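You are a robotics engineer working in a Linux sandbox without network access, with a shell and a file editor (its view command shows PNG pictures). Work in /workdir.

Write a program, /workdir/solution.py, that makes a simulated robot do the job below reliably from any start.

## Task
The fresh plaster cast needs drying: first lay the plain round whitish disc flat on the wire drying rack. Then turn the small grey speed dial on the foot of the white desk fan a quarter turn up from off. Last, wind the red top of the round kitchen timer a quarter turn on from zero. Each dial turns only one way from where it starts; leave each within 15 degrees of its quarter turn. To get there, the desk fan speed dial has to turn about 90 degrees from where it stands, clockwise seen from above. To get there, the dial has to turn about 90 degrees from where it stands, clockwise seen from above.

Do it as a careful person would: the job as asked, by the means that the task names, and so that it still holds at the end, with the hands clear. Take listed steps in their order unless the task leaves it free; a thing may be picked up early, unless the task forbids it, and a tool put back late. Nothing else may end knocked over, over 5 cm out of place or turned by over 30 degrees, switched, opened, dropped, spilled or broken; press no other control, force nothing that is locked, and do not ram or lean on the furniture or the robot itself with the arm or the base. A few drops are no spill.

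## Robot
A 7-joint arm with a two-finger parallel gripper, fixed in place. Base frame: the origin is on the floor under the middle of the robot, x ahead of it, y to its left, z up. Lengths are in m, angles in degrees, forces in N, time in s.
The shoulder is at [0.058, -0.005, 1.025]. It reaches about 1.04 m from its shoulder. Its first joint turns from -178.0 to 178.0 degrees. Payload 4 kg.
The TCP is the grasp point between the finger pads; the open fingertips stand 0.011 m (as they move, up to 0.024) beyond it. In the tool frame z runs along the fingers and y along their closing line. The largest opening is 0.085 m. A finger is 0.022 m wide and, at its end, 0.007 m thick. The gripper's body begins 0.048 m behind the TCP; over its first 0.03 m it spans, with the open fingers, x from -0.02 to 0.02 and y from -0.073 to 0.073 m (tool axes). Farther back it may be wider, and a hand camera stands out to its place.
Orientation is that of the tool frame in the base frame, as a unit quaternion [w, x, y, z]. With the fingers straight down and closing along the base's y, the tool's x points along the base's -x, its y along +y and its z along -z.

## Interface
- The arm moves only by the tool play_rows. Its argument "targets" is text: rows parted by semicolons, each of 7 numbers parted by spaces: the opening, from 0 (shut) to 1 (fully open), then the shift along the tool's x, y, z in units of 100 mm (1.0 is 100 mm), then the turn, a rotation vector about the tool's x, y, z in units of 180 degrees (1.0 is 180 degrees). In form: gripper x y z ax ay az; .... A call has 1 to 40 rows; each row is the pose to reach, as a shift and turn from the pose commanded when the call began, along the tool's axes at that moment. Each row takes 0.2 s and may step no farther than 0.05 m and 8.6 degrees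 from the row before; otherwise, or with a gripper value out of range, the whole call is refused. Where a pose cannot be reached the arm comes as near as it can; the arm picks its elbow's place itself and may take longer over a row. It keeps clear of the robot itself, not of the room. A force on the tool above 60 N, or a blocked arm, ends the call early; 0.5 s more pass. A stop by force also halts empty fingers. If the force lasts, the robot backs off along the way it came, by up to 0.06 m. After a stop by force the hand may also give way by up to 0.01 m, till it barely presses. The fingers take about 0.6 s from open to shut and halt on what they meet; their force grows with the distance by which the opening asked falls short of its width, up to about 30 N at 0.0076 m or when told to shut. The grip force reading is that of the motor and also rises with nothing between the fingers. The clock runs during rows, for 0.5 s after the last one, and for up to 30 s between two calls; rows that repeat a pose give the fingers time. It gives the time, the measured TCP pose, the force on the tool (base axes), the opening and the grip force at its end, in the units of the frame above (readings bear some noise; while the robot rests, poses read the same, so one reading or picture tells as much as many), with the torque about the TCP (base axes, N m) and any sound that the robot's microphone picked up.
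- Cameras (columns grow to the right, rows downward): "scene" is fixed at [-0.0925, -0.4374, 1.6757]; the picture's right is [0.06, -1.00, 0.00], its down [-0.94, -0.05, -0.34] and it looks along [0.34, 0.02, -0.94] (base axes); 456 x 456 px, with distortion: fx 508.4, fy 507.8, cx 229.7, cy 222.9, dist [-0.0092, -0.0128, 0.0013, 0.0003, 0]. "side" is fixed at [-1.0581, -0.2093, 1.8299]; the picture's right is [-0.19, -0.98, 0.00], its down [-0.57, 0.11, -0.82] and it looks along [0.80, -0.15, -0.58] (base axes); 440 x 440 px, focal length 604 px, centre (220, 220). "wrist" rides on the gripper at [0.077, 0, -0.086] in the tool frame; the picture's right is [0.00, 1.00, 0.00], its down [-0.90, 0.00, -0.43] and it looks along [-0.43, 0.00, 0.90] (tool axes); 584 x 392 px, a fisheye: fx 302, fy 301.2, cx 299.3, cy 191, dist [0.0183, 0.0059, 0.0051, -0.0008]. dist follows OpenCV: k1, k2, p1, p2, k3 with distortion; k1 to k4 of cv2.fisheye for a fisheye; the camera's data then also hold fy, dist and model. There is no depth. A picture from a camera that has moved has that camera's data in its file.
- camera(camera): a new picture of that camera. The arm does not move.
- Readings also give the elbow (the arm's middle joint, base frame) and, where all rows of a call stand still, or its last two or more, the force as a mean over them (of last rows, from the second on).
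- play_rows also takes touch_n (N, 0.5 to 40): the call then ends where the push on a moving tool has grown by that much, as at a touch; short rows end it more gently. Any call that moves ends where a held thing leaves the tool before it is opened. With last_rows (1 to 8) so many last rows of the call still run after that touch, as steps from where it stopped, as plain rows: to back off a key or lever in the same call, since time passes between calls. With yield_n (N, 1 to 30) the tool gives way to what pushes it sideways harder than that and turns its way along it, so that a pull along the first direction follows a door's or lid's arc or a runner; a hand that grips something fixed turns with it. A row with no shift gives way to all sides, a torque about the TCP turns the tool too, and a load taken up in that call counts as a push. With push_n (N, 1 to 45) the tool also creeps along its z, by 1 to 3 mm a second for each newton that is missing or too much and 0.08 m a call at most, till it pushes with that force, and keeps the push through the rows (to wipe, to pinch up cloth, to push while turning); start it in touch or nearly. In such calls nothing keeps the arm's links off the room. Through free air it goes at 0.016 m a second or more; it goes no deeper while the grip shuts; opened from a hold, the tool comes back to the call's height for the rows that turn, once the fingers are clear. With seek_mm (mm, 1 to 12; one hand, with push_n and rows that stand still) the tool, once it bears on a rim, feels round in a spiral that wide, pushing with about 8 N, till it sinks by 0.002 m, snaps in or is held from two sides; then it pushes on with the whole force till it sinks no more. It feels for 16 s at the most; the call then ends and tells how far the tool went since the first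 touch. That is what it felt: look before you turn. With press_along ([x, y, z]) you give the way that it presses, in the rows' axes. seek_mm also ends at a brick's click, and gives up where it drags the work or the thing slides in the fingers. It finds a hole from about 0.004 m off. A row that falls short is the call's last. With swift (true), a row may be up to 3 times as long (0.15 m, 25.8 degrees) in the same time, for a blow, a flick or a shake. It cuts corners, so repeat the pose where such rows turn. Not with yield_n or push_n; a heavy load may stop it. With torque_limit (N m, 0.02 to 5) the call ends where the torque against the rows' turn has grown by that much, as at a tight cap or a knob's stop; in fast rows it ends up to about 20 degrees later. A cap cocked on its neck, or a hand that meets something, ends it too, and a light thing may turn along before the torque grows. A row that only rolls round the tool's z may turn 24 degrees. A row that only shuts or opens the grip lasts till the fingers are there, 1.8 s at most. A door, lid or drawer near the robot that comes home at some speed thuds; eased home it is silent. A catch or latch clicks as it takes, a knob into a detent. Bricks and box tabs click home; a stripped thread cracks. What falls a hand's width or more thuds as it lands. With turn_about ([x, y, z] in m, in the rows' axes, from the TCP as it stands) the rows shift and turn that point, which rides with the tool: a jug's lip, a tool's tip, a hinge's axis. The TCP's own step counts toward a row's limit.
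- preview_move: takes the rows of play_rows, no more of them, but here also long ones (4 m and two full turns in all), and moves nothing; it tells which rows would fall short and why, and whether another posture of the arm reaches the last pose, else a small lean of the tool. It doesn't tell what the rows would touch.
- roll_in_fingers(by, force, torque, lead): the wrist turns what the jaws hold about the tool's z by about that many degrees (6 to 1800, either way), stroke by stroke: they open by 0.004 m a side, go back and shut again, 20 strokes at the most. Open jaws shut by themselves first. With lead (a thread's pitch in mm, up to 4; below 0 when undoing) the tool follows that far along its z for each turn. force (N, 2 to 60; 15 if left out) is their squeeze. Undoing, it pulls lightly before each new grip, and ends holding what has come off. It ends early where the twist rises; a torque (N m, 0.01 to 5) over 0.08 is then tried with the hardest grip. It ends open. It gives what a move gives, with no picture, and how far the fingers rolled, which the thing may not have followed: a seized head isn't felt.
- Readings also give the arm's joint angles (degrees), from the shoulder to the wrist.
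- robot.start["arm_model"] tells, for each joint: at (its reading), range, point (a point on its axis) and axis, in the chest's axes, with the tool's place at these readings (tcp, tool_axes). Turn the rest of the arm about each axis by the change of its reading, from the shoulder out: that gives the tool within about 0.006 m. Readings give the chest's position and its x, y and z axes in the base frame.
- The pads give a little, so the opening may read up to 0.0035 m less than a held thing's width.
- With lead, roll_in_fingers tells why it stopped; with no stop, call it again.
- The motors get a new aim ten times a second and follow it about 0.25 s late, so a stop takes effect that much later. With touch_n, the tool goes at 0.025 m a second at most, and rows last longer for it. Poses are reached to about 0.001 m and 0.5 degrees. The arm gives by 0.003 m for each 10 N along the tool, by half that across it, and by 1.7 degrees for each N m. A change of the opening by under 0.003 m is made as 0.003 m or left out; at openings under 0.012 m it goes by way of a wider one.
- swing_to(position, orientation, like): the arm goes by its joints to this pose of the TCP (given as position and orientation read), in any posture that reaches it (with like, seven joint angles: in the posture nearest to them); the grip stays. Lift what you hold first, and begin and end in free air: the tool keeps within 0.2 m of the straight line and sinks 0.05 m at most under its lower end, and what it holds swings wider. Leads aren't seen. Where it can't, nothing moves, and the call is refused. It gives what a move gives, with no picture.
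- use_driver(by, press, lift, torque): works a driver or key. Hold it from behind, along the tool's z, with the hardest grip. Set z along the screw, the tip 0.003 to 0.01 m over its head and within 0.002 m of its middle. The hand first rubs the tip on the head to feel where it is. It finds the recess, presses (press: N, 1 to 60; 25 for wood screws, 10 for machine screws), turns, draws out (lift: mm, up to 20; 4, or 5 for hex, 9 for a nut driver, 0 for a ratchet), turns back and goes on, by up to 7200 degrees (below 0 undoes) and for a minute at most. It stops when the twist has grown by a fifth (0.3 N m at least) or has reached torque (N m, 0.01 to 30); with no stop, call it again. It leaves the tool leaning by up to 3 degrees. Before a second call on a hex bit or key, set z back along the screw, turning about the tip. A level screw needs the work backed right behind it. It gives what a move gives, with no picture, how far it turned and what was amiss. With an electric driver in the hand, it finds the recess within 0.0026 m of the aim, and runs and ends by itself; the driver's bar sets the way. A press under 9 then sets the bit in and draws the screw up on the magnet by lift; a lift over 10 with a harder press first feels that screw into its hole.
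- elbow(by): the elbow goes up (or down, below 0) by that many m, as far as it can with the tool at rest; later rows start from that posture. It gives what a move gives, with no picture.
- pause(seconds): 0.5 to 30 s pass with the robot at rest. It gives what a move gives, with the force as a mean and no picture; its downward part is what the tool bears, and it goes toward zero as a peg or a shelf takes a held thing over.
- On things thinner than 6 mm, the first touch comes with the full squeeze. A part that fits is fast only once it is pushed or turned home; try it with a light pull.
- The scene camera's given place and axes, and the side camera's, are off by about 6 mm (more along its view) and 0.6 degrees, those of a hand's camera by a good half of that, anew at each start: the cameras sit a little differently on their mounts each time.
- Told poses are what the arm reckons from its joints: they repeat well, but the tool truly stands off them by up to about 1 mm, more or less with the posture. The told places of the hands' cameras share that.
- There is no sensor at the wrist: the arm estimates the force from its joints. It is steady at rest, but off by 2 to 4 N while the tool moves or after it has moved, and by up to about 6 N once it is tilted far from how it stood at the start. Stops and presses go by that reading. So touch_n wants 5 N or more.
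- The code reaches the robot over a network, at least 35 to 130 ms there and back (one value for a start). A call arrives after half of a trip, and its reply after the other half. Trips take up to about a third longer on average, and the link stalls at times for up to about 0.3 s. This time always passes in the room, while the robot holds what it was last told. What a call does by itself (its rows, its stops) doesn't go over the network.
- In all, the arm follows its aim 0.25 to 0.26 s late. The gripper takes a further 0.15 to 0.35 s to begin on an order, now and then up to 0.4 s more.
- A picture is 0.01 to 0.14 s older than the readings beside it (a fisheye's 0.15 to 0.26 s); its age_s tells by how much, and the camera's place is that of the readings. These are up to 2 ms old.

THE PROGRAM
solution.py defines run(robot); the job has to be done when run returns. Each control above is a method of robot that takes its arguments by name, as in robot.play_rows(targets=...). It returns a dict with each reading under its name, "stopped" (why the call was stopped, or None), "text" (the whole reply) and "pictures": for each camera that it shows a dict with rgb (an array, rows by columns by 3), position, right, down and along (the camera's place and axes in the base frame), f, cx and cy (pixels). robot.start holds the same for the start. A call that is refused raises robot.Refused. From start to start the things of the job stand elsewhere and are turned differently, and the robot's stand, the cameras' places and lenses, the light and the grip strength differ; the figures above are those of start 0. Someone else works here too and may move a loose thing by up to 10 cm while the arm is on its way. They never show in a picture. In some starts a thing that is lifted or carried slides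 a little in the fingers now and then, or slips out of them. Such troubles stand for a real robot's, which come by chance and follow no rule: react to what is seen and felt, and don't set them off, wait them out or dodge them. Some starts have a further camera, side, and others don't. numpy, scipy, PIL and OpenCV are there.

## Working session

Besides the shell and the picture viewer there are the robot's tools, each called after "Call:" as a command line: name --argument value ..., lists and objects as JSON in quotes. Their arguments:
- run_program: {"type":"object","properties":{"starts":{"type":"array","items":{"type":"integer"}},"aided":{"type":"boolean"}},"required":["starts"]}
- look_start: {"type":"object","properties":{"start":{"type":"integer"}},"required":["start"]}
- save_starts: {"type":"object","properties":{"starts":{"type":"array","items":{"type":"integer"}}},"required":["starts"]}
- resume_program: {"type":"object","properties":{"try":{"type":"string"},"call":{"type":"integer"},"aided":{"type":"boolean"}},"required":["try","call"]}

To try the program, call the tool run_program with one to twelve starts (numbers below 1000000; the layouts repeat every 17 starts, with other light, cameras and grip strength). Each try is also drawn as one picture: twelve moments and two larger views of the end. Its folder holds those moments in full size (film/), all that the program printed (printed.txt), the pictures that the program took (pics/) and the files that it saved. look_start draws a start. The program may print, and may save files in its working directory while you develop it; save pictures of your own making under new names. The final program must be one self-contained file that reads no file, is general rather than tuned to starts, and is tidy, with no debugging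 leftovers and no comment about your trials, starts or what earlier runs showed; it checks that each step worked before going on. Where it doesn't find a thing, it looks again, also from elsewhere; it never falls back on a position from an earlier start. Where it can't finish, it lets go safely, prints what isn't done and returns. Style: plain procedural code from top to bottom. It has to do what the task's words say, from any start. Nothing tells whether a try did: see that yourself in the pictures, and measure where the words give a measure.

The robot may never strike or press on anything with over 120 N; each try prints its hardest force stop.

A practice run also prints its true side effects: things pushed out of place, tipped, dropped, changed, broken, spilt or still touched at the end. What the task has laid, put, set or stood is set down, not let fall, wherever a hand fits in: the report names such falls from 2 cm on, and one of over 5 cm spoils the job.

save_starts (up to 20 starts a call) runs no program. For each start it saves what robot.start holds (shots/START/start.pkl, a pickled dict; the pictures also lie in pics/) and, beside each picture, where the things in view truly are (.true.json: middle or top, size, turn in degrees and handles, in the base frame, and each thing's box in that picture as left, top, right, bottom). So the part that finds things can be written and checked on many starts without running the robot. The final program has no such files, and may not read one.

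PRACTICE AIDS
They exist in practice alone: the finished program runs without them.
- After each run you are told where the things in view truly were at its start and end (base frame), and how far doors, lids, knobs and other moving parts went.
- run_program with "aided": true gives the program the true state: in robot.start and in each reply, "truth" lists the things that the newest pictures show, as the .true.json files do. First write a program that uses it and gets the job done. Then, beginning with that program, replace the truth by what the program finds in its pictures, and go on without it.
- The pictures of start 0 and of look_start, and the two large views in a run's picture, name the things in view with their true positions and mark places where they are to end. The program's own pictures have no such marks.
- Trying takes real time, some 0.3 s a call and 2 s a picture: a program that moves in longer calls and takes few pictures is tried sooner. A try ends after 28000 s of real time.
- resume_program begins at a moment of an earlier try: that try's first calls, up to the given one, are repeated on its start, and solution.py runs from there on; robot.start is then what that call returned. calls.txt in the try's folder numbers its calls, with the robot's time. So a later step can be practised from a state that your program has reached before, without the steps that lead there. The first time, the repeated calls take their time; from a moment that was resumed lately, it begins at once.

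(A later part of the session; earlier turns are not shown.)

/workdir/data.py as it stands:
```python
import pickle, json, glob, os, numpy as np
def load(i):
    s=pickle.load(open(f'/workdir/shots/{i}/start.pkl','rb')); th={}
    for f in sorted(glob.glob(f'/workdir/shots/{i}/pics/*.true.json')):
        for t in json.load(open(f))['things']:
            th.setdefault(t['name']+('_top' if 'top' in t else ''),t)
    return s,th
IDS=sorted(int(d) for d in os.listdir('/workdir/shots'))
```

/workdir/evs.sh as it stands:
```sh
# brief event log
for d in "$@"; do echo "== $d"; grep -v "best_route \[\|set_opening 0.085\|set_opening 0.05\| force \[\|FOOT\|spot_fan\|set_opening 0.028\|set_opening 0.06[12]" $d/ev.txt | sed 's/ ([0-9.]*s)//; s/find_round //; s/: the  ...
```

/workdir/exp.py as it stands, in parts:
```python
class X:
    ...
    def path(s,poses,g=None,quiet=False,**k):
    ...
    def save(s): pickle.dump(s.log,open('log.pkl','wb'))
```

Call:
run_program --starts '[204,205,206,207,209,210,213,214,215,218,219,220]' --aided true

```text
start 204: the program ran to its end; ended at 405 s after 239 calls; force stops 0; side effects: none; picture: runs/022_start204/film.png
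truly, at the start (base frame, m): fresh round cast middle [0.185, -0.663, 0.748], turned -173.0 degrees; drying rack top [0.095, -0.435, 0.771], turned 0.0 degrees; desk fan speed dial middle [0.243, -0.485, 0.781], turned to 0.0 degrees (shut 0.0, open 120.0); dial middle [-0.014, -0.63, 0.788], turned to 0.0 degrees (shut 0.0, open 355.0); desk fan head middle [0.33, -0.485, 1.006], turned to 0.0 degrees (shut 0.0, open 25.0); desk fan vanes middle [0.258, -0.485, 1.006], turned to -0.0 degrees (shut 0.0, open 360.0); desk fan middle [0.305, -0.485, 0.876], turned 0.0 degrees; desk fan plug middle [0.476, -0.6, 0.9], turned -90.0 degrees; desk fan cord middle [0.448, -0.572, 0.777]; drying rack middle [0.095, -0.434, 0.756], turned 0.0 degrees
truly, at the end (base frame, m): fresh round cast middle [0.177, -0.658, 0.748], turned -171.0 degrees; drying rack top [0.095, -0.435, 0.771], turned 0.0 degrees; desk fan speed dial middle [0.243, -0.485, 0.781], turned to 0.0 degrees (shut 0.0, open 120.0); dial middle [-0.014, -0.63, 0.788], turned to 0.0 degrees (shut 0.0, open 355.0); square mould middle [0.055, -0.66, 0.755], turned 8.0 degrees; round mould middle [0.045, -0.77, 0.755], turned 0.0 degrees; vibrator plate middle [0.25, -0.835, 0.827], slid to -0.0 (shut 0.0, open 0.003); vibrating table middle [0.25, -0.835, 0.776], turned 0.0 degrees; kitchen timer middle [-0.014, -0.63, 0.757], turned 0.0 degrees; desk fan middle [0.305, -0.485, 0.876], turned 0.0 degrees; desk fan vanes middle [0.258, -0.485, 1.006], turned to -0.0 degrees (shut 0.0, open 360.0); drying rack middle [0.095, -0.434, 0.756], turned 0.0 degrees; powder spoon middle [-0.065, -0.525, 0.749], turned 4.0 degrees; desk fan head middle [0.33, -0.485, 1.006], turned to 0.0 degrees (shut 0.0, open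 25.0); vibrator speed dial middle [0.288, -0.923, 0.777], turned to -80.0 degrees (shut -80.0, open 80.0); vibrating table cord middle [0.425, -0.81, 0.776]
truly, parts that move: desk fan speed dial turns from 0 (shut) to 120 (open) degrees: 0 at the start, 0 to 0 on the way, 0 at the end; dial turns from 0 (shut) to 355 (open) degrees: 0 at the start, 0 to 0 on the way, 0 at the end; desk fan head turns from 0 (shut) to 25 (open) degrees: 0 at the start, 0 to 0 on the way, 0 at the end; desk fan vanes turns from 0 (shut) to 360 (open) degrees: -0 at the start, -0 to -0 on the way, -0 at the end; vibrator plate slides from 0 (shut) to 3 (open) mm: -0 at the start, -0 to -0 on the way, -0 at the end; kitchen scale tare button slides from 0 (shut) to 2 (open) mm: -0 at the start, -0 to -0 on the way, -0 at the end; vibrator speed dial turns from -80 (shut) to 80 (open) degrees: -80 at the start, -80 to -80 on the way, -80 at the end
Stopped: the cast doesn't stay on the rack. Not done: lay the cast on the rack, turn the fan's dial, wind the timer, leave the cast on the rack.

start 205: the program ran to its end; ended at 218 s after 126 calls; force stops 0; side effects: none; picture: runs/022_start205/film.png
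truly, at the start (base frame, m): fresh round cast middle [0.631, -0.398, 0.748], turned 4.0 degrees; drying rack top [0.375, -0.311, 0.771], turned 45.0 degrees; desk fan speed dial middle [0.515, -0.242, 0.781], turned to 0.0 degrees (shut 0.0, open 120.0); dial middle [0.436, -0.526, 0.788], turned to 0.0 degrees (shut 0.0, open 355.0); alginate jar lid middle [0.216, -0.428, 0.842], turned 45.0 degrees; plaster jar lid middle [0.134, -0.509, 0.842], turned 45.0 degrees; alginate jar middle [0.216, -0.428, 0.792], turned 45.0 degrees; plaster jar middle [0.134, -0.509, 0.792], turned 45.0 degrees; mixing stick middle [0.216, -0.579, 0.811], turned 45.0 degrees; mixing stick middle [0.232, -0.595, 0.811], turned 45.0 degrees; mixing stick middle [0.249, -0.611, 0.811], turned 45.0 degrees; water jug middle [0.053, -0.626, 0.812], turned -115.0 degrees; drying rack middle [0.374, -0.311, 0.756], turned 45.0 degrees; desk fan vanes middle [0.525, -0.231, 1.006], turned to -0.0 degrees (shut 0.0, open 360.0); stick pot middle [0.223, -0.605, 0.782], turned 45.0 degrees; powder spoon middle [0.325, -0.488, 0.749], turned 49.0 degrees
truly, at the end (base frame, m): fresh round cast middle [0.353, -0.291, 0.779], turned 64.0 degrees; drying rack top [0.375, -0.311, 0.771], turned 45.0 degrees; desk fan speed dial middle [0.514, -0.242, 0.781], turned to 89.4 degrees (shut 0.0, open 120.0); dial middle [0.436, -0.526, 0.788], turned to 91.6 degrees (shut 0.0, open 355.0); desk fan vanes middle [0.525, -0.231, 1.006], turned to 22905.2 degrees (shut 0.0, open 360.0); drying rack middle [0.374, -0.311, 0.756], turned 45.0 degrees; alginate jar lid middle [0.216, -0.428, 0.842], turned 45.0 degrees; desk fan head middle [0.576, -0.181, 1.006], turned to 0.2 degrees (shut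 0.0, open 25.0); alginate jar middle [0.216, -0.428, 0.792], turned 45.0 degrees; powder spoon middle [0.325, -0.488, 0.749], turned 49.0 degrees; desk fan middle [0.558, -0.198, 0.876], turned 45.0 degrees; kitchen timer middle [0.436, -0.526, 0.757], turned 44.0 degrees; plaster jar lid middle [0.134, -0.509, 0.842], turned 45.0 degrees; square mould middle [0.505, -0.499, 0.755], turned 53.0 degrees; mixing stick middle [0.216, -0.579, 0.811], turned 45.0 degrees; plaster jar middle [0.134, -0.509, 0.792], turned 45.0 degrees
truly, parts that move: desk fan speed dial turns from 0 (shut) to 120 (open) degrees: 0 at the start, 0 to 89.5 on the way, 89.4 at the end; dial turns from 0 (shut) to 355 (open) degrees: 0 at the start, 0 to 93.1 on the way, 91.6 at the end; desk fan vanes turns from 0 (shut) to 360 (open) degrees: -0 at the start, -0 to 22905.2 on the way, 22905.2 at the end; desk fan head turns from 0 (shut) to 25 (open) degrees: 0 at the start, 0 to 0.2 on the way, 0.2 at the end; vibrator plate slides from 0 (shut) to 3 (open) mm: -0 at the start, -0 to -0 on the way, -0 at the end; kitchen scale tare button slides from 0 (shut) to 2 (open) mm: -0 at the start, -0 to -0 on the way, -0 at the end

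start 206: the program ran to its end; ended at 220 s after 132 calls; force stops 0; side effects: none; picture: runs/022_start206/film.png
truly, at the start (base frame, m): fresh round cast middle [0.175, -0.697, 0.748], turned 82.0 degrees; drying rack top [0.095, -0.485, 0.771], turned 0.0 degrees; desk fan speed dial middle [0.243, -0.535, 0.781], turned to 0.0 degrees (shut 0.0, open 120.0); dial middle [-0.014, -0.68, 0.788], turned to 0.0 degrees (shut 0.0, open 355.0); alginate jar lid middle [-0.1, -0.455, 0.842], turned 0.0 degrees; plaster jar lid middle [-0.215, -0.455, 0.842], turned 0.0 degrees; alginate jar middle [-0.1, -0.455, 0.792], turned 0.0 degrees; plaster jar middle [-0.215, -0.455, 0.792], turned 0.0 degrees; mixing stick middle [-0.206, -0.562, 0.811], turned 0.0 degrees; mixing stick middle [-0.206, -0.585, 0.811], turned 0.0 degrees; mixing stick middle [-0.206, -0.608, 0.811], turned 0.0 degrees; water jug middle [-0.355, -0.48, 0.812], turned -160.0 degrees; drying rack middle [0.095, -0.484, 0.756], turned 0.0 degrees; stick pot middle [-0.22, -0.585, 0.782], turned 0.0 degrees; powder spoon middle [-0.065, -0.575, 0.749], turned 4.0 degrees; desk fan vanes middle [0.258, -0.535, 1.006], turned to -0.0 degrees (shut 0.0, open 360.0)
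truly, at the end (base frame, m): fresh round cast middle [0.093, -0.454, 0.779], turned 82.0 degrees; drying rack top [0.095, -0.485, 0.771], turned 0.0 degrees; desk fan speed dial middle [0.243, -0.535, 0.781], turned to 89.8 degrees (shut 0.0, open 120.0); dial middle [-0.013, -0.682, 0.788], turned to 93.9 degrees (shut 0.0, open 355.0); desk fan vanes middle [0.258, -0.535, 1.006], turned to 24473.5 degrees (shut 0.0, open 360.0); drying rack middle [0.095, -0.484, 0.756], turned 0.0 degrees; alginate jar lid middle [-0.1, -0.455, 0.842], turned 0.0 degrees; desk fan head middle [0.33, -0.535, 1.006], turned to 0.2 degrees (shut 0.0, open 25.0); alginate jar middle [-0.1, -0.455, 0.792], turned 0.0 degrees; powder spoon middle [-0.065, -0.575, 0.749], turned 4.0 degrees; desk fan middle [0.305, -0.535, 0.876], turned 0.0 degrees; kitchen timer middle [-0.013, -0.682, 0.757], turned 1.0 degrees; plaster jar lid middle [-0.215, -0.455, 0.842], turned 0.0 degrees; square mould middle [0.055, -0.71, 0.755], turned 8.0 degrees; mixing stick middle [-0.206, -0.562, 0.811], turned 0.0 degrees; plaster jar middle [-0.215, -0.455, 0.792], turned 0.0 degrees
truly, parts that move: desk fan speed dial turns from 0 (shut) to 120 (open) degrees: 0 at the start, 0 to 90.2 on the way, 89.8 at the end; dial turns from 0 (shut) to 355 (open) degrees: 0 at the start, 0 to 95.7 on the way, 93.9 at the end; desk fan vanes turns from 0 (shut) to 360 (open) degrees: -0 at the start, -0 to 24473.5 on the way, 24473.5 at the end; desk fan head turns from 0 (shut) to 25 (open) degrees: 0 at the start, 0 to 0.2 on the way, 0.2 at the end; kitchen scale tare button slides from 0 (shut) to 2 (open) mm: -0 at the start, -0 to -0 on the way, -0 at the end; vibrator plate slides from 0 (shut)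 to 3 (open) mm: -0 at the start, -0 to -0 on the way, -0 at the end

start 207: the program ran to its end; ended at 250 s after 149 calls; force stops 0; side effects: none; picture: runs/022_start207/film.png
truly, at the start (base frame, m): fresh round cast middle [0.65, -0.412, 0.748], turned -28.0 degrees; drying rack top [0.41, -0.346, 0.771], turned 45.0 degrees; desk fan speed dial middle [0.55, -0.277, 0.781], turned to 0.0 degrees (shut 0.0, open 120.0); dial middle [0.471, -0.561, 0.788], turned to 0.0 degrees (shut 0.0, open 355.0); alginate jar lid middle [0.251, -0.463, 0.842], turned 45.0 degrees; plaster jar lid middle [0.17, -0.544, 0.842], turned 45.0 degrees; alginate jar middle [0.251, -0.463, 0.792], turned 45.0 degrees; plaster jar middle [0.17, -0.544, 0.792], turned 45.0 degrees; water jug middle [0.088, -0.661, 0.812], turned -115.0 degrees; mixing stick middle [0.251, -0.614, 0.811], turned 45.0 degrees; mixing stick middle [0.268, -0.63, 0.811], turned 45.0 degrees
truly, at the end (base frame, m): fresh round cast middle [0.387, -0.327, 0.779], turned 31.0 degrees; drying rack top [0.41, -0.346, 0.771], turned 45.0 degrees; desk fan speed dial middle [0.55, -0.277, 0.781], turned to 91.2 degrees (shut 0.0, open 120.0); dial middle [0.472, -0.561, 0.788], turned to 92.5 degrees (shut 0.0, open 355.0); desk fan vanes middle [0.561, -0.266, 1.006], turned to 23207.8 degrees (shut 0.0, open 360.0); drying rack middle [0.41, -0.346, 0.756], turned 45.0 degrees; alginate jar lid middle [0.251, -0.463, 0.842], turned 45.0 degrees; desk fan head middle [0.611, -0.216, 1.006], turned to 0.2 degrees (shut 0.0, open 25.0); alginate jar middle [0.251, -0.463, 0.792], turned 45.0 degrees; powder spoon middle [0.361, -0.523, 0.749], turned 49.0 degrees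; desk fan middle [0.594, -0.233, 0.876], turned 45.0 degrees; kitchen timer middle [0.472, -0.561, 0.757], turned 44.0 degrees; plaster jar lid middle [0.17, -0.544, 0.842], turned 45.0 degrees; square mould middle [0.541, -0.534, 0.755], turned 53.0 degrees; mixing stick middle [0.251, -0.614, 0.811], turned 45.0 degrees; plaster jar middle [0.17, -0.544, 0.792], turned 45.0 degrees
truly, parts that move: desk fan speed dial turns from 0 (shut) to 120 (open) degrees: 0 at the start, 0 to 91.2 on the way, 91.2 at the end; dial turns from 0 (shut) to 355 (open) degrees: 0 at the start, 0 to 94 on the way, 92.5 at the end; desk fan vanes turns from 0 (shut) to 360 (open) degrees: -0 at the start, -0 to 23207.8 on the way, 23207.8 at the end; desk fan head turns from 0 (shut) to 25 (open) degrees: 0 at the start, 0 to 0.2 on the way, 0.2 at the end; vibrator plate slides from 0 (shut) to 3 (open) mm: -0 at the start, -0 to -0 on the way, -0 at the end; kitchen scale tare button slides from 0 (shut) to 2 (open) mm: -0 at the start, -0 to -0 on the way, -0 at the end

start 209: the program ran to its end; ended at 252 s after 149 calls; force stops 0; side effects: none; picture: runs/022_start209/film.png
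truly, at the start (base frame, m): fresh round cast middle [0.19, -0.694, 0.748], turned 117.0 degrees; drying rack top [0.095, -0.435, 0.771], turned 0.0 degrees; desk fan speed dial middle [0.243, -0.485, 0.781], turned to 0.0 degrees (shut 0.0, open 120.0); dial middle [-0.014, -0.63, 0.788], turned to 0.0 degrees (shut 0.0, open 355.0); desk fan vanes middle [0.258, -0.485, 1.006], turned to -0.0 degrees (shut 0.0, open 360.0); desk fan head middle [0.33, -0.485, 1.006], turned to 0.0 degrees (shut 0.0, open 25.0); alginate jar lid middle [-0.1, -0.405, 0.842], turned 0.0 degrees; drying rack middle [0.095, -0.434, 0.756], turned 0.0 degrees; alginate jar middle [-0.1, -0.405, 0.792], turned 0.0 degrees; plaster jar lid middle [-0.215, -0.405, 0.842], turned 0.0 degrees; powder spoon middle [-0.065, -0.525, 0.749], turned 4.0 degrees; desk fan middle [0.305, -0.485, 0.876], turned 0.0 degrees; mixing stick middle [-0.206, -0.512, 0.811], turned 0.0 degrees; plaster jar middle [-0.215, -0.405, 0.792], turned 0.0 degrees
truly, at the end (base frame, m): fresh round cast middle [0.094, -0.405, 0.779], turned 176.0 degrees; drying rack top [0.095, -0.435, 0.771], turned 0.0 degrees; desk fan speed dial middle [0.243, -0.485, 0.781], turned to 90.4 degrees (shut 0.0, open 120.0); dial middle [-0.013, -0.633, 0.788], turned to 93.5 degrees (shut 0.0, open 355.0); desk fan vanes middle [0.258, -0.485, 1.006], turned to 22753.0 degrees (shut 0.0, open 360.0); drying rack middle [0.095, -0.434, 0.756], turned 0.0 degrees; alginate jar lid middle [-0.1, -0.405, 0.842], turned 0.0 degrees; desk fan head middle [0.33, -0.485, 1.006], turned to 0.2 degrees (shut 0.0, open 25.0); alginate jar middle [-0.1, -0.405, 0.792], turned 0.0 degrees; powder spoon middle [-0.065, -0.525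, 0.749], turned 4.0 degrees; desk fan middle [0.305, -0.485, 0.876], turned 0.0 degrees; kitchen timer middle [-0.013, -0.633, 0.757], turned 0.0 degrees; plaster jar lid middle [-0.215, -0.405, 0.842], turned 0.0 degrees; square mould middle [0.055, -0.66, 0.755], turned 8.0 degrees; mixing stick middle [-0.206, -0.512, 0.811], turned 0.0 degrees; mixing stick middle [-0.206, -0.535, 0.811], turned 0.0 degrees
truly, parts that move: desk fan speed dial turns from 0 (shut) to 120 (open) degrees: 0 at the start, 0 to 90.4 on the way, 90.4 at the end; dial turns from 0 (shut) to 355 (open) degrees: 0 at the start, 0 to 95.4 on the way, 93.5 at the end; desk fan vanes turns from 0 (shut) to 360 (open) degrees: -0 at the start, -0 to 22753 on the way, 22753 at the end; desk fan head turns from 0 (shut) to 25 (open) degrees: 0 at the start, 0 to 0.2 on the way, 0.2 at the end; vibrator plate slides from 0 (shut) to 3 (open) mm: -0 at the start, -0 to -0 on the way, -0 at the end; kitchen scale tare button slides from 0 (shut) to 2 (open) mm: -0 at the start, -0 to -0 on the way, -0 at the end; vibrator switch turns from -12 (shut) to 12 (open) degrees: -12 at the start, -12 to -12 on the way, -12 at the end

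start 210: the program ran to its end; ended at 257 s after 149 calls; force stops 0; side effects: none; picture: runs/022_start210/film.png
truly, at the start (base frame, m): fresh round cast middle [0.679, -0.374, 0.748], turned -87.0 degrees; drying rack top [0.375, -0.311, 0.771], turned 45.0 degrees; desk fan speed dial middle [0.515, -0.242, 0.781], turned to 0.0 degrees (shut 0.0, open 120.0); dial middle [0.436, -0.526, 0.788], turned to 0.0 degrees (shut 0.0, open 355.0); desk fan vanes middle [0.525, -0.231, 1.006], turned to -0.0 degrees (shut 0.0, open 360.0); desk fan head middle [0.576, -0.181, 1.006], turned to 0.0 degrees (shut 0.0, open 25.0); alginate jar lid middle [0.216, -0.428, 0.842], turned 45.0 degrees; drying rack middle [0.374, -0.311, 0.756], turned 45.0 degrees; powder spoon middle [0.325, -0.488, 0.749], turned 49.0 degrees; alginate jar middle [0.216, -0.428, 0.792], turned 45.0 degrees; kitchen timer middle [0.436, -0.526, 0.757], turned 45.0 degrees; square mould middle [0.505, -0.499, 0.755], turned 53.0 degrees; desk fan middle [0.559, -0.198, 0.876], turned 45.0 degrees; plaster jar lid middle [0.134, -0.509, 0.842], turned 45.0 degrees; mixing stick middle [0.216, -0.579, 0.811], turned 45.0 degrees; mixing stick middle [0.232, -0.595, 0.811], turned 45.0 degrees
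truly, at the end (base frame, m): fresh round cast middle [0.354, -0.288, 0.779], turned 17.0 degrees; drying rack top [0.375, -0.311, 0.771], turned 45.0 degrees; desk fan speed dial middle [0.515, -0.242, 0.781], turned to 89.5 degrees (shut 0.0, open 120.0); dial middle [0.438, -0.527, 0.788], turned to 86.5 degrees (shut 0.0, open 355.0); desk fan vanes middle [0.525, -0.231, 1.006], turned to 23461.2 degrees (shut 0.0, open 360.0); desk fan head middle [0.576, -0.181, 1.006], turned to 0.2 degrees (shut 0.0, open 25.0); drying rack middle [0.374, -0.311, 0.756], turned 45.0 degrees; alginate jar lid middle [0.216, -0.428, 0.842], turned 45.0 degrees; alginate jar middle [0.216, -0.428, 0.792], turned 45.0 degrees; powder spoon middle [0.325, -0.488, 0.749], turned 49.0 degrees; desk fan middle [0.559, -0.198, 0.876], turned 45.0 degrees; kitchen timer middle [0.438, -0.527, 0.757], turned 41.0 degrees; plaster jar lid middle [0.134, -0.509, 0.842], turned 45.0 degrees; square mould middle [0.505, -0.499, 0.755], turned 53.0 degrees; mixing stick middle [0.216, -0.579, 0.811], turned 45.0 degrees; mixing stick middle [0.232, -0.595, 0.811], turned 45.0 degrees
truly, parts that move: desk fan speed dial turns from 0 (shut) to 120 (open) degrees: 0 at the start, 0 to 89.5 on the way, 89.5 at the end; dial turns from 0 (shut) to 355 (open) degrees: 0 at the start, 0 to 90.7 on the way, 86.5 at the end; desk fan vanes turns from 0 (shut) to 360 (open) degrees: -0 at the start, -0 to 23461.2 on the way, 23461.2 at the end; desk fan head turns from 0 (shut) to 25 (open) degrees: 0 at the start, 0 to 0.2 on the way, 0.2 at the end; vibrator plate slides from 0 (shut) to 3 (open) mm: -0 at the start, -0 to -0 on the way, -0 at the end; kitchen scale tare button slides from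 0 (shut) to 2 (open) mm: -0 at the start, -0 to -0 on the way, -0 at the end

start 213: the program ran to its end; ended at 206 s after 126 calls; force stops 0; side effects: none; picture: runs/022_start213/film.png
truly, at the start (base frame, m): fresh round cast middle [0.205, -0.755, 0.748], turned 91.0 degrees; drying rack top [0.095, -0.485, 0.771], turned 0.0 degrees; desk fan speed dial middle [0.243, -0.535, 0.781], turned to 0.0 degrees (shut 0.0, open 120.0); dial middle [-0.014, -0.68, 0.788], turned to 0.0 degrees (shut 0.0, open 355.0); alginate jar lid middle [-0.1, -0.455, 0.842], turned 0.0 degrees; desk fan vanes middle [0.258, -0.535, 1.006], turned to -0.0 degrees (shut 0.0, open 360.0); alginate jar middle [-0.1, -0.455, 0.792], turned 0.0 degrees; drying rack middle [0.095, -0.484, 0.756], turned 0.0 degrees; plaster jar lid middle [-0.215, -0.455, 0.842], turned 0.0 degrees; powder spoon middle [-0.065, -0.575, 0.749], turned 4.0 degrees; desk fan head middle [0.33, -0.535, 1.006], turned to 0.0 degrees (shut 0.0, open 25.0); mixing stick middle [-0.206, -0.562, 0.811], turned 0.0 degrees; mixing stick middle [-0.206, -0.585, 0.811], turned 0.0 degrees; plaster jar middle [-0.215, -0.455, 0.792], turned 0.0 degrees; mixing stick middle [-0.206, -0.608, 0.811], turned 0.0 degrees; kitchen timer middle [-0.014, -0.68, 0.757], turned 0.0 degrees
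truly, at the end (base frame, m): fresh round cast middle [0.093, -0.455, 0.779], turned -179.0 degrees; drying rack top [0.095, -0.485, 0.771], turned 0.0 degrees; desk fan speed dial middle [0.243, -0.535, 0.781], turned to 90.5 degrees (shut 0.0, open 120.0); dial middle [-0.013, -0.682, 0.788], turned to 90.3 degrees (shut 0.0, open 355.0); desk fan vanes middle [0.258, -0.535, 1.006], turned to 24573.3 degrees (shut 0.0, open 360.0); drying rack middle [0.095, -0.484, 0.756], turned 0.0 degrees; alginate jar lid middle [-0.1, -0.455, 0.842], turned 0.0 degrees; desk fan head middle [0.33, -0.535, 1.006], turned to 0.2 degrees (shut 0.0, open 25.0); alginate jar middle [-0.1, -0.455, 0.792], turned 0.0 degrees; powder spoon middle [-0.065, -0.575, 0.749], turned 4.0 degrees; desk fan middle [0.305, -0.535, 0.876], turned 0.0 degrees; kitchen timer middle [-0.013, -0.682, 0.757], turned -2.0 degrees; plaster jar lid middle [-0.215, -0.455, 0.842], turned 0.0 degrees; square mould middle [0.055, -0.71, 0.755], turned 8.0 degrees; mixing stick middle [-0.206, -0.562, 0.811], turned 0.0 degrees; mixing stick middle [-0.206, -0.585, 0.811], turned 0.0 degrees
truly, parts that move: desk fan speed dial turns from 0 (shut) to 120 (open) degrees: 0 at the start, 0 to 90.5 on the way, 90.5 at the end; dial turns from 0 (shut) to 355 (open) degrees: 0 at the start, 0 to 92.4 on the way, 90.3 at the end; desk fan vanes turns from 0 (shut) to 360 (open) degrees: -0 at the start, -0 to 24573.3 on the way, 24573.3 at the end; desk fan head turns from 0 (shut) to 25 (open) degrees: 0 at the start, 0 to 0.2 on the way, 0.2 at the end; vibrator plate slides from 0 (shut) to 3 (open) mm: -0 at the start, -0 to -0 on the way, -0 at the end; kitchen scale tare button slides from 0 (shut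) to 2 (open) mm: -0 at the start, -0 to -0 on the way, -0 at the end

start 214: the program ran to its end; ended at 218 s after 125 calls; force stops 0; side effects: none; picture: runs/022_start214/film.png
truly, at the start (base frame, m): fresh round cast middle [0.263, -0.65, 0.748], turned -17.0 degrees; drying rack top [0.145, -0.435, 0.771], turned 0.0 degrees; desk fan speed dial middle [0.293, -0.485, 0.781], turned to 0.0 degrees (shut 0.0, open 120.0); dial middle [0.036, -0.63, 0.788], turned to 0.0 degrees (shut 0.0, open 355.0); alginate jar lid middle [-0.05, -0.405, 0.842], turned 0.0 degrees; plaster jar lid middle [-0.165, -0.405, 0.842], turned 0.0 degrees; alginate jar middle [-0.05, -0.405, 0.792], turned 0.0 degrees; mixing stick middle [-0.156, -0.512, 0.811], turned 0.0 degrees; plaster jar middle [-0.165, -0.405, 0.792], turned 0.0 degrees; mixing stick middle [-0.156, -0.535, 0.811], turned 0.0 degrees; mixing stick middle [-0.156, -0.558, 0.811], turned 0.0 degrees; water jug middle [-0.305, -0.43, 0.812], turned -160.0 degrees; stick pot middle [-0.17, -0.535, 0.782], turned 0.0 degrees; powder spoon middle [-0.015, -0.525, 0.749], turned 4.0 degrees; drying rack middle [0.145, -0.434, 0.756], turned 0.0 degrees; desk fan vanes middle [0.308, -0.485, 1.006], turned to -0.0 degrees (shut 0.0, open 360.0)
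truly, at the end (base frame, m): fresh round cast middle [0.143, -0.406, 0.779], turned 13.0 degrees; drying rack top [0.145, -0.435, 0.771], turned 0.0 degrees; desk fan speed dial middle [0.293, -0.485, 0.781], turned to 90.0 degrees (shut 0.0, open 120.0); dial middle [0.038, -0.631, 0.788], turned to 92.0 degrees (shut 0.0, open 355.0); desk fan vanes middle [0.308, -0.485, 1.006], turned to 23157.2 degrees (shut 0.0, open 360.0); drying rack middle [0.145, -0.434, 0.756], turned 0.0 degrees; alginate jar lid middle [-0.05, -0.405, 0.842], turned 0.0 degrees; desk fan head middle [0.379, -0.485, 1.006], turned to 0.2 degrees (shut 0.0, open 25.0); alginate jar middle [-0.05, -0.405, 0.792], turned 0.0 degrees; powder spoon middle [-0.015, -0.525, 0.749], turned 4.0 degrees; desk fan middle [0.355, -0.485, 0.876], turned 0.0 degrees; kitchen timer middle [0.038, -0.631, 0.757], turned -1.0 degrees; plaster jar lid middle [-0.165, -0.405, 0.842], turned 0.0 degrees; square mould middle [0.105, -0.66, 0.755], turned 8.0 degrees; mixing stick middle [-0.156, -0.512, 0.811], turned 0.0 degrees; mixing stick middle [-0.156, -0.535, 0.811], turned 0.0 degrees
truly, parts that move: desk fan speed dial turns from 0 (shut) to 120 (open) degrees: 0 at the start, 0 to 90 on the way, 90 at the end; dial turns from 0 (shut) to 355 (open) degrees: 0 at the start, 0 to 93.7 on the way, 92 at the end; desk fan vanes turns from 0 (shut) to 360 (open) degrees: -0 at the start, -0 to 23157.2 on the way, 23157.2 at the end; desk fan head turns from 0 (shut) to 25 (open) degrees: 0 at the start, 0 to 0.2 on the way, 0.2 at the end; vibrator plate slides from 0 (shut) to 3 (open) mm: -0 at the start, -0 to -0 on the way, -0 at the end; kitchen scale tare button slides from 0 (shut) to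 2 (open) mm: -0 at the start, -0 to -0 on the way, -0 at the end

start 215: the program ran to its end; ended at 211 s after 123 calls; force stops 0; side effects: none; picture: runs/022_start215/film.png
truly, at the start (base frame, m): fresh round cast middle [0.195, -0.698, 0.748], turned -123.0 degrees; drying rack top [0.095, -0.435, 0.771], turned 0.0 degrees; desk fan speed dial middle [0.243, -0.485, 0.781], turned to 0.0 degrees (shut 0.0, open 120.0); dial middle [-0.014, -0.63, 0.788], turned to 0.0 degrees (shut 0.0, open 355.0); desk fan vanes middle [0.258, -0.485, 1.006], turned to -0.0 degrees (shut 0.0, open 360.0); desk fan head middle [0.33, -0.485, 1.006], turned to 0.0 degrees (shut 0.0, open 25.0); desk fan middle [0.305, -0.485, 0.876], turned 0.0 degrees; drying rack middle [0.095, -0.434, 0.756], turned 0.0 degrees
truly, at the end (base frame, m): fresh round cast middle [0.093, -0.404, 0.779], turned -48.0 degrees; drying rack top [0.095, -0.435, 0.771], turned 0.0 degrees; desk fan speed dial middle [0.243, -0.485, 0.781], turned to 90.1 degrees (shut 0.0, open 120.0); dial middle [-0.013, -0.632, 0.788], turned to 92.5 degrees (shut 0.0, open 355.0); desk fan vanes middle [0.258, -0.485, 1.006], turned to 22398.9 degrees (shut 0.0, open 360.0); drying rack middle [0.095, -0.434, 0.756], turned 0.0 degrees; alginate jar lid middle [-0.1, -0.405, 0.842], turned 0.0 degrees; desk fan head middle [0.33, -0.485, 1.006], turned to 0.2 degrees (shut 0.0, open 25.0); alginate jar middle [-0.1, -0.405, 0.792], turned 0.0 degrees; powder spoon middle [-0.065, -0.525, 0.749], turned 4.0 degrees; desk fan middle [0.305, -0.485, 0.876], turned 0.0 degrees; kitchen timer middle [-0.013, -0.632, 0.757], turned 0.0 degrees; plaster jar lid middle [-0.215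, -0.405, 0.842], turned 0.0 degrees; square mould middle [0.055, -0.66, 0.755], turned 8.0 degrees; mixing stick middle [-0.206, -0.512, 0.811], turned 0.0 degrees; plaster jar middle [-0.215, -0.405, 0.792], turned 0.0 degrees
truly, parts that move: desk fan speed dial turns from 0 (shut) to 120 (open) degrees: 0 at the start, 0 to 90.1 on the way, 90.1 at the end; dial turns from 0 (shut) to 355 (open) degrees: 0 at the start, 0 to 94.2 on the way, 92.5 at the end; desk fan vanes turns from 0 (shut) to 360 (open) degrees: -0 at the start, -0 to 22398.9 on the way, 22398.9 at the end; desk fan head turns from 0 (shut) to 25 (open) degrees: 0 at the start, 0 to 0.2 on the way, 0.2 at the end; vibrator plate slides from 0 (shut) to 3 (open) mm: -0 at the start, -0 to -0 on the way, -0 at the end; kitchen scale tare button slides from 0 (shut) to 2 (open) mm: -0 at the start, -0 to -0 on the way, -0 at the end; vibrator speed dial turns from -80 (shut) to 80 (open) degrees: -80 at the start, -80 to -80 on the way, -80 at the end

start 218: the program ran to its end; ended at 308 s after 180 calls; force stops 0; side effects: none; picture: runs/022_start218/film.png
truly, at the start (base frame, m): fresh round cast middle [0.573, -0.099, 0.748], turned 45.0 degrees; drying rack top [0.481, 0.007, 0.771], turned 45.0 degrees; desk fan speed dial middle [0.621, 0.076, 0.781], turned to 0.0 degrees (shut 0.0, open 120.0); dial middle [0.732, -0.36, 0.788], turned to 0.0 degrees (shut 0.0, open 355.0); plaster jar lid middle [0.24, -0.191, 0.842], turned 45.0 degrees; mixing stick middle [0.322, -0.26, 0.811], turned 45.0 degrees; mixing stick middle [0.338, -0.277, 0.811], turned 45.0 degrees; mixing stick middle [0.355, -0.293, 0.811], turned 45.0 degrees; alginate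 jar lid middle [0.322, -0.11, 0.842], turned 45.0 degrees; water jug middle [0.159, -0.308, 0.812], turned -115.0 degrees; plaster jar middle [0.24, -0.191, 0.792], turned 45.0 degrees; stick pot middle [0.329, -0.286, 0.782], turned 45.0 degrees; mixing cup middle [0.265, -0.407, 0.79], turned 45.0 degrees; alginate jar middle [0.322, -0.11, 0.792], turned 45.0 degrees; mixing cup middle [0.322, -0.499, 0.79], turned 45.0 degrees; bottle cap middle [0.005, -0.462, 0.855], turned 45.0 degrees
truly, at the end (base frame, m): fresh round cast middle [0.459, 0.026, 0.779], turned 47.0 degrees; drying rack top [0.481, 0.007, 0.771], turned 45.0 degrees; desk fan speed dial middle [0.621, 0.076, 0.781], turned to 89.7 degrees (shut 0.0, open 120.0); dial middle [0.733, -0.359, 0.788], turned to 90.1 degrees (shut 0.0, open 355.0); alginate jar lid middle [0.322, -0.11, 0.842], turned 45.0 degrees; drying rack middle [0.48, 0.008, 0.756], turned 45.0 degrees; desk fan vanes middle [0.632, 0.087, 1.006], turned to 22248.5 degrees (shut 0.0, open 360.0); alginate jar middle [0.322, -0.11, 0.792], turned 45.0 degrees; powder spoon middle [0.431, -0.17, 0.749], turned 49.0 degrees; plaster jar lid middle [0.24, -0.191, 0.842], turned 45.0 degrees; desk fan head middle [0.682, 0.138, 1.006], turned to 0.2 degrees (shut 0.0, open 25.0); plaster jar middle [0.24, -0.191, 0.792], turned 45.0 degrees; mixing stick middle [0.322, -0.26, 0.811], turned 45.0 degrees; mixing stick middle [0.338, -0.277, 0.811], turned 45.0 degrees; mixing stick middle [0.355, -0.293, 0.811], turned 45.0 degrees; desk fan middle [0.665, 0.12, 0.876], turned 45.0 degrees
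truly, parts that move: desk fan speed dial turns from 0 (shut) to 120 (open) degrees: 0 at the start, 0 to 89.7 on the way, 89.7 at the end; dial turns from 0 (shut) to 355 (open) degrees: 0 at the start, 0 to 91.6 on the way, 90.1 at the end; desk fan vanes turns from 0 (shut) to 360 (open) degrees: -0 at the start, -0 to 22248.5 on the way, 22248.5 at the end; desk fan head turns from 0 (shut) to 25 (open) degrees: 0 at the start, 0 to 0.2 on the way, 0.2 at the end; vibrator plate slides from 0 (shut) to 3 (open) mm: -0 at the start, -0 to -0 on the way, -0 at the end; kitchen scale tare button slides from 0 (shut) to 2 (open) mm: -0 at the start, -0 to -0 on the way, -0 at the end; vibrator switch turns from -12 (shut) to 12 (open) degrees: -12 at the start, -12 to -12 on the way, -12 at the end; vibrator speed dial turns from -80 (shut) to 80 (open) degrees: -80 at the start, -80 to -80 on the way, -80 at the end

start 219: the program ran to its end; ended at 220 s after 128 calls; force stops 0; side effects: none; picture: runs/022_start219/film.png
truly, at the start (base frame, m): fresh round cast middle [0.575, -0.433, 0.748], turned -141.0 degrees; drying rack top [0.375, -0.311, 0.771], turned 45.0 degrees; desk fan speed dial middle [0.515, -0.242, 0.781], turned to 0.0 degrees (shut 0.0, open 120.0); dial middle [0.436, -0.526, 0.788], turned to 0.0 degrees (shut 0.0, open 355.0); desk fan head middle [0.576, -0.181, 1.006], turned to 0.0 degrees (shut 0.0, open 25.0); desk fan vanes middle [0.525, -0.231, 1.006], turned to -0.0 degrees (shut 0.0, open 360.0); desk fan middle [0.559, -0.198, 0.876], turned 45.0 degrees; desk fan cord middle [0.721, -0.158, 0.777]; drying rack middle [0.374, -0.311, 0.756], turned 45.0 degrees
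truly, at the end (base frame, m): fresh round cast middle [0.352, -0.292, 0.779], turned -126.0 degrees; drying rack top [0.375, -0.311, 0.771], turned 45.0 degrees; desk fan speed dial middle [0.515, -0.242, 0.781], turned to 89.9 degrees (shut 0.0, open 120.0); dial middle [0.438, -0.527, 0.788], turned to 89.5 degrees (shut 0.0, open 355.0); desk fan vanes middle [0.526, -0.231, 1.002], turned to 22398.9 degrees (shut 0.0, open 360.0); drying rack middle [0.374, -0.311, 0.756], turned 45.0 degrees; alginate jar lid middle [0.216, -0.428, 0.842], turned 45.0 degrees; desk fan head middle [0.576, -0.18, 1.005], turned to 2.4 degrees (shut 0.0, open 25.0); alginate jar middle [0.216, -0.428, 0.792], turned 45.0 degrees; powder spoon middle [0.325, -0.488, 0.749], turned 49.0 degrees; desk fan middle [0.559, -0.198, 0.876], turned 45.0 degrees; kitchen timer middle [0.438, -0.527, 0.757], turned 42.0 degrees; plaster jar lid middle [0.134, -0.509, 0.842], turned 45.0 degrees; square mould middle [0.505, -0.499, 0.755], turned 53.0 degrees; mixing stick middle [0.216, -0.579, 0.811], turned 45.0 degrees; plaster jar middle [0.134, -0.509, 0.792], turned 45.0 degrees
truly, parts that move: desk fan speed dial turns from 0 (shut) to 120 (open) degrees: 0 at the start, 0 to 90 on the way, 89.9 at the end; dial turns from 0 (shut) to 355 (open) degrees: 0 at the start, 0 to 91 on the way, 89.5 at the end; desk fan head turns from 0 (shut) to 25 (open) degrees: 0 at the start, 0 to 2.4 on the way, 2.4 at the end; desk fan vanes turns from 0 (shut) to 360 (open) degrees: -0 at the start, -0 to 22398.9 on the way, 22398.9 at the end; vibrator plate slides from 0 (shut) to 3 (open) mm: -0 at the start, -0 to -0 on the way, -0 at the end; kitchen scale tare button slides from 0 (shut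) to 2 (open) mm: -0 at the start, -0 to -0 on the way, -0 at the end

start 220: the program ran to its end; ended at 206 s after 127 calls; force stops 0; side effects: none; picture: runs/022_start220/film.png
truly, at the start (base frame, m): fresh round cast middle [0.085, -0.575, 0.748], turned 0.0 degrees; drying rack top [0.095, -0.435, 0.771], turned 0.0 degrees; desk fan speed dial middle [0.243, -0.485, 0.781], turned to 0.0 degrees (shut 0.0, open 120.0); dial middle [0.15, -0.664, 0.788], turned to 0.0 degrees (shut 0.0, open 355.0); desk fan vanes middle [0.258, -0.485, 1.006], turned to -0.0 degrees (shut 0.0, open 360.0); alginate jar lid middle [-0.1, -0.405, 0.842], turned 0.0 degrees; drying rack middle [0.095, -0.434, 0.756], turned 0.0 degrees; alginate jar middle [-0.1, -0.405, 0.792], turned 0.0 degrees; desk fan head middle [0.33, -0.485, 1.006], turned to 0.0 degrees (shut 0.0, open 25.0); powder spoon middle [-0.065, -0.525, 0.749], turned 4.0 degrees; plaster jar lid middle [-0.215, -0.405, 0.842], turned 0.0 degrees; mixing stick middle [-0.206, -0.512, 0.811], turned 0.0 degrees; mixing stick middle [-0.206, -0.535, 0.811], turned 0.0 degrees; mixing stick middle [-0.206, -0.558, 0.811], turned 0.0 degrees; square mould middle [0.055, -0.66, 0.755], turned 8.0 degrees; plaster jar middle [-0.215, -0.405, 0.792], turned 0.0 degrees
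truly, at the end (base frame, m): fresh round cast middle [0.096, -0.406, 0.779], turned 45.0 degrees; drying rack top [0.095, -0.435, 0.771], turned 0.0 degrees; desk fan speed dial middle [0.243, -0.485, 0.781], turned to 89.6 degrees (shut 0.0, open 120.0); dial middle [0.151, -0.664, 0.788], turned to 91.5 degrees (shut 0.0, open 355.0); desk fan vanes middle [0.258, -0.485, 1.006], turned to 21894.6 degrees (shut 0.0, open 360.0); drying rack middle [0.095, -0.434, 0.756], turned 0.0 degrees; alginate jar lid middle [-0.1, -0.405, 0.842], turned 0.0 degrees; desk fan head middle [0.33, -0.485, 1.006], turned to 0.2 degrees (shut 0.0, open 25.0); alginate jar middle [-0.1, -0.405, 0.792], turned 0.0 degrees; powder spoon middle [-0.065, -0.525, 0.749], turned 4.0 degrees; desk fan middle [0.305, -0.485, 0.876], turned 0.0 degrees; plaster jar lid middle [-0.215, -0.405, 0.842], turned 0.0 degrees; square mould middle [0.055, -0.66, 0.755], turned 8.0 degrees; kitchen timer middle [0.151, -0.664, 0.757], turned -15.0 degrees; mixing stick middle [-0.206, -0.512, 0.811], turned 0.0 degrees; plaster jar middle [-0.215, -0.405, 0.792], turned 0.0 degrees
truly, parts that move: desk fan speed dial turns from 0 (shut) to 120 (open) degrees: 0 at the start, 0 to 89.6 on the way, 89.6 at the end; dial turns from 0 (shut) to 355 (open) degrees: 0 at the start, 0 to 93 on the way, 91.5 at the end; desk fan vanes turns from 0 (shut) to 360 (open) degrees: -0 at the start, -0 to 21894.6 on the way, 21894.6 at the end; desk fan head turns from 0 (shut) to 25 (open) degrees: 0 at the start, 0 to 0.2 on the way, 0.2 at the end; kitchen scale tare button slides from 0 (shut) to 2 (open) mm: -0 at the start, -0 to -0 on the way, -0 at the end; vibrator plate slides from 0 (shut) to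 3 (open) mm: -0 at the start, -0 to -0 on the way, -0 at the end
```

```bash
cd /workdir && python gaps.py '022*'; grep "MOVED\|Stopped" runs/022*/ev.txt runs/022*/printed.txt | cut -c1-150; grep "SOUND" runs/022*/ev.txt | grep -v "clic" | cut -c1-30,160-260
```

```text
022_start204 vibrating table 18@135s; square mould 35@311s
022_start205 square mould 10@202s; kitchen scale 22@202s; alginate jar lid 22@72s; vibrating table 30@58s
022_start206 square mould 9@204s; kitchen scale 21@204s; vibrating table 33@54s; alginate jar lid 35@63s
022_start207 square mould 9@237s; kitchen scale 21@237s; vibrating table 30@62s
022_start209 square mould 13@235s; vibrating table 21@60s; alginate jar lid 22@100s; kitchen scale 23@235s; sticks 29@235s
022_start210 square mould 13@210s; vibrating table 18@82s; kitchen scale 22@209s
022_start213 square mould 9@178s; vibrating table 21@53s; kitchen scale 21@179s; alginate jar lid 30@63s
022_start214 square mould 7@197s; kitchen scale 19@198s; vibrating table 27@54s
022_start215 square mould 13@188s; kitchen scale 22@194s; alginate jar lid 22@68s; vibrating table 24@55s
022_start218 powder spoon 13@65s; round mould 25@283s
022_start219 square mould 14@206s; kitchen scale 23@206s
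022_start220 square mould 24@195s; vibrating table 34@181s; powder spoon 34@55s
runs/022_start218/ev.txt: -1   0.0 MOVED mixing cup [0.322, -0.499, 0.79] [0.265, -0.407, 0.79]
runs/022_start218/ev.txt: 22 207.0 MOVED mixing cup [0.265, -0.407, 0.79] [0.322, -0.499, 0.79]
runs/022_start219/ev.txt: -1   0.0 MOVED desk fan vanes [0.525, -0.231, 1.006] [0.526, -0.231, 1.002]
runs/022_start204/printed.txt:Stopped: the cast doesn't stay on the rack. Not done: lay the cast on the rack, turn the fan's dial, wind the timer, lea
```

```bash
cd /workdir && sh evs.sh runs/022_start204 | grep -v "TIMER\|find_rack" | sed -n 1,62p; python - <<'E'
import pickle,numpy as np
from sim import *
d=pickle.load(open('runs/022_start219/log.pkl','rb'))
s=d['start']; print(s['position'],s['orientation'],s['joint angles'],s['elbow'])
for i,(n,k,r) in enumerate(d['calls'][:2]): print(n,r['position'],r['joint angles'],r['ft_force'],r['elbow'])
E
```

```text
== runs/022_start204
  2  10.3 KNOB 1 0.506 err [-0.8 -0.3] 
  2  10.3 CAST 1 0.474 err [-0.9 -0.6  0. ] tilt 0/0
  2  10.3 CAST 1 0.452 err [2.8 2.5 0. ] tilt 0/0
  8  42.9 CAST 3 0.554 err [-0.8 -0.7  0. ] tilt 0/0
  8  42.9 CAST 3 0.231 err [  3.5 -13.3  31. ] tilt 0/0
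  8  42.9 CAST 3 0.554 err [-0.9 -0.9 -0.4] tilt 3/0
  8  42.9 lies_on_rack False
  9  51.7 CAST 1 0.575 err [-0.6 -0.2  0. ] tilt 0/0
  9  51.7 CAST 1 0.575 err [-0.6 -0.2  0. ] tilt 0/0
 10  55.9 CAST 1 0.421 err [-1.5  0.3  0. ] tilt 0/0
 10  55.9 CAST 1 0.421 err [-1.5  0.3  0. ] tilt 0/0
 10  58.2 close_in True
 10  59.9 set_opening 0.070
 10  61.2 best_route None
 10  68.2 STOP stopped in row 6 touch [0.8, 0.0, 0.2]
 10  68.2 set_down [  0.183  -0.663   0.76  -16.86   10.323]
 13  83.1 CAST 3 0.546 err [-1.3 -0.2  0. ] tilt 0/0
 13  83.1 CAST 3 0.256 err [  2.4 -11.9  31. ] tilt 0/0
 13  83.1 CAST 3 0.545 err [-1.  -0.2 -1. ] tilt 3/0
 13  83.1 lies_on_rack False
 14  92.1 CAST 1 0.622 err [-1.   0.4  0. ] tilt 0/0
 14  92.1 CAST 1 0.622 err [-1.   0.4  0. ] tilt 0/0
 15  96.4 CAST 1 0.293 err [-65.9  53.8   0. ] tilt 0/0
 15  96.4 CAST 1 0.513 err [-1.5  0.1  0. ] tilt 0/0
 15  97.6 close_in False
 18 110.3 CAST 3 0.424 err [-1.4  0.   0. ] tilt 0/0
 18 110.3 CAST 3 0.166 err [93.2 22.8 31. ] tilt 0/0
 18 110.3 CAST 3 0.416 err [-1.4  0.  -0.3] tilt 2/0
 18 110.3 lies_on_rack False
 18 110.3 best_route None
 18 116.5 set_opening 0.000
 19 126.0 CAST 1 0.571 err [-1.1  0.   0. ] tilt 0/0
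 19 126.0 CAST 1 0.571 err [-1.1  0.   0. ] tilt 0/0
 20 130.2 CAST 1 0.599 err [-1.1  0.1  0. ] tilt 0/0
 20 130.2 CAST 1 0.599 err [-1.2  0.1  0. ] tilt 0/0
 20 132.5 close_in True
 20 136.3 press_down [-1.2, 0.2, 9.6] [  0.236  -0.701   0.775 -26.86   30.   ] [0.2354, -0.7013, 0.7822]
 20 143.8 slide_cast
 23 155.3 CAST 3 0.575 err [-1.1  0.2  0. ] tilt 0/0
 23 155.3 CAST 3 0.175 err [-19.1  -9.8  31. ] tilt 0/0
 23 155.3 CAST 3 0.572 err [-1.   0.2 -0.4] tilt 2/0
 23 155.3 lies_on_rack False
 24 163.6 CAST 1 0.625 err [-0.9 -0.2  0. ] tilt 0/0
 24 163.6 CAST 1 0.625 err [-0.9 -0.2  0. ] tilt 0/0
 25 168.0 CAST 1 0.622 err [-0.9  0.   0. ] tilt 0/0
 25 168.0 CAST 1 0.621 err [-0.9  0.   0. ] tilt 0/0
 25 170.2 close_in True
 25 171.9 set_opening 0.070
 25 173.2 best_route None
 25 180.2 STOP stopped in row 5 touch [1.0, 0.8, 0.0]
 25 180.2 set_down [ 0.177 -0.644  0.761  2.865  9.524]
 28 192.6 CAST 3 0.571 err [-1.1 -0.1  0. ] tilt 0/0
 28 192.6 CAST 3 0.235 err [-21.4   1.7  31. ] tilt 0/0
 28 192.6 CAST 3 0.576 err [-1.1 -0.1 -0.2] tilt 3/0
 28 192.6 lies_on_rack False
 29 199.9 CAST 1 0.645 err [-1.1 -0.2  0. ] tilt 0/0
 29 199.9 CAST 1 0.646 err [-1.1 -0.2  0. ] tilt 0/0
 30 203.9 CAST 1 0.616 err [-1.2 -0.1  0. ] tilt 0/0
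 30 203.9 CAST 1 0.616 err [-1.2 -0.1  0. ] tilt 0/0
 30 206.2 close_in True
 30 207.9 set_opening 0.070
[0.535, -0.0972, 1.0488] [0.001, 0.0, 1.0, -0.001] [4.9, 25.3, 26.8, 75.4, -11.2, 81.8, -158.8] [0.242, 0.0101, 1.4041]
play_rows [0.3336, -0.0564, 1.1698] [14.9, -5.8, 23.3, 88.8, 2.4, 96.3, -171.4] [1.7, -0.1, -0.5] [0.0231, -0.0159, 1.4441]
swing_to [0.2452, -0.2364, 1.1501] [-37.2, -2.4, 14.4, 89.8, 0.5, 92.5, -83.6] [1.7, -0.1, 0.7] [0.0441, 0.005, 1.445]
```

```bash
cd /workdir && python -c "
from PIL import Image
ims=[Image.open('runs/022_start219/pics/000_scene.png').resize((456,456)),Image.open('runs/022_start219/pics/000_wrist.png')]
import os
if os.path.exists('runs/022_start219/pics/000_side.png'): ims.append(Image.open('runs/022_start219/pics/000_side.png'))
o=Image.new('RGB',(sum(i.size[0] for i in ims),456)); x=0
for i in ims: o.paste(i,(x,0)); x+=i.size[0]
o.save('/tmp/m.png')"
```

```text
(no output)
```

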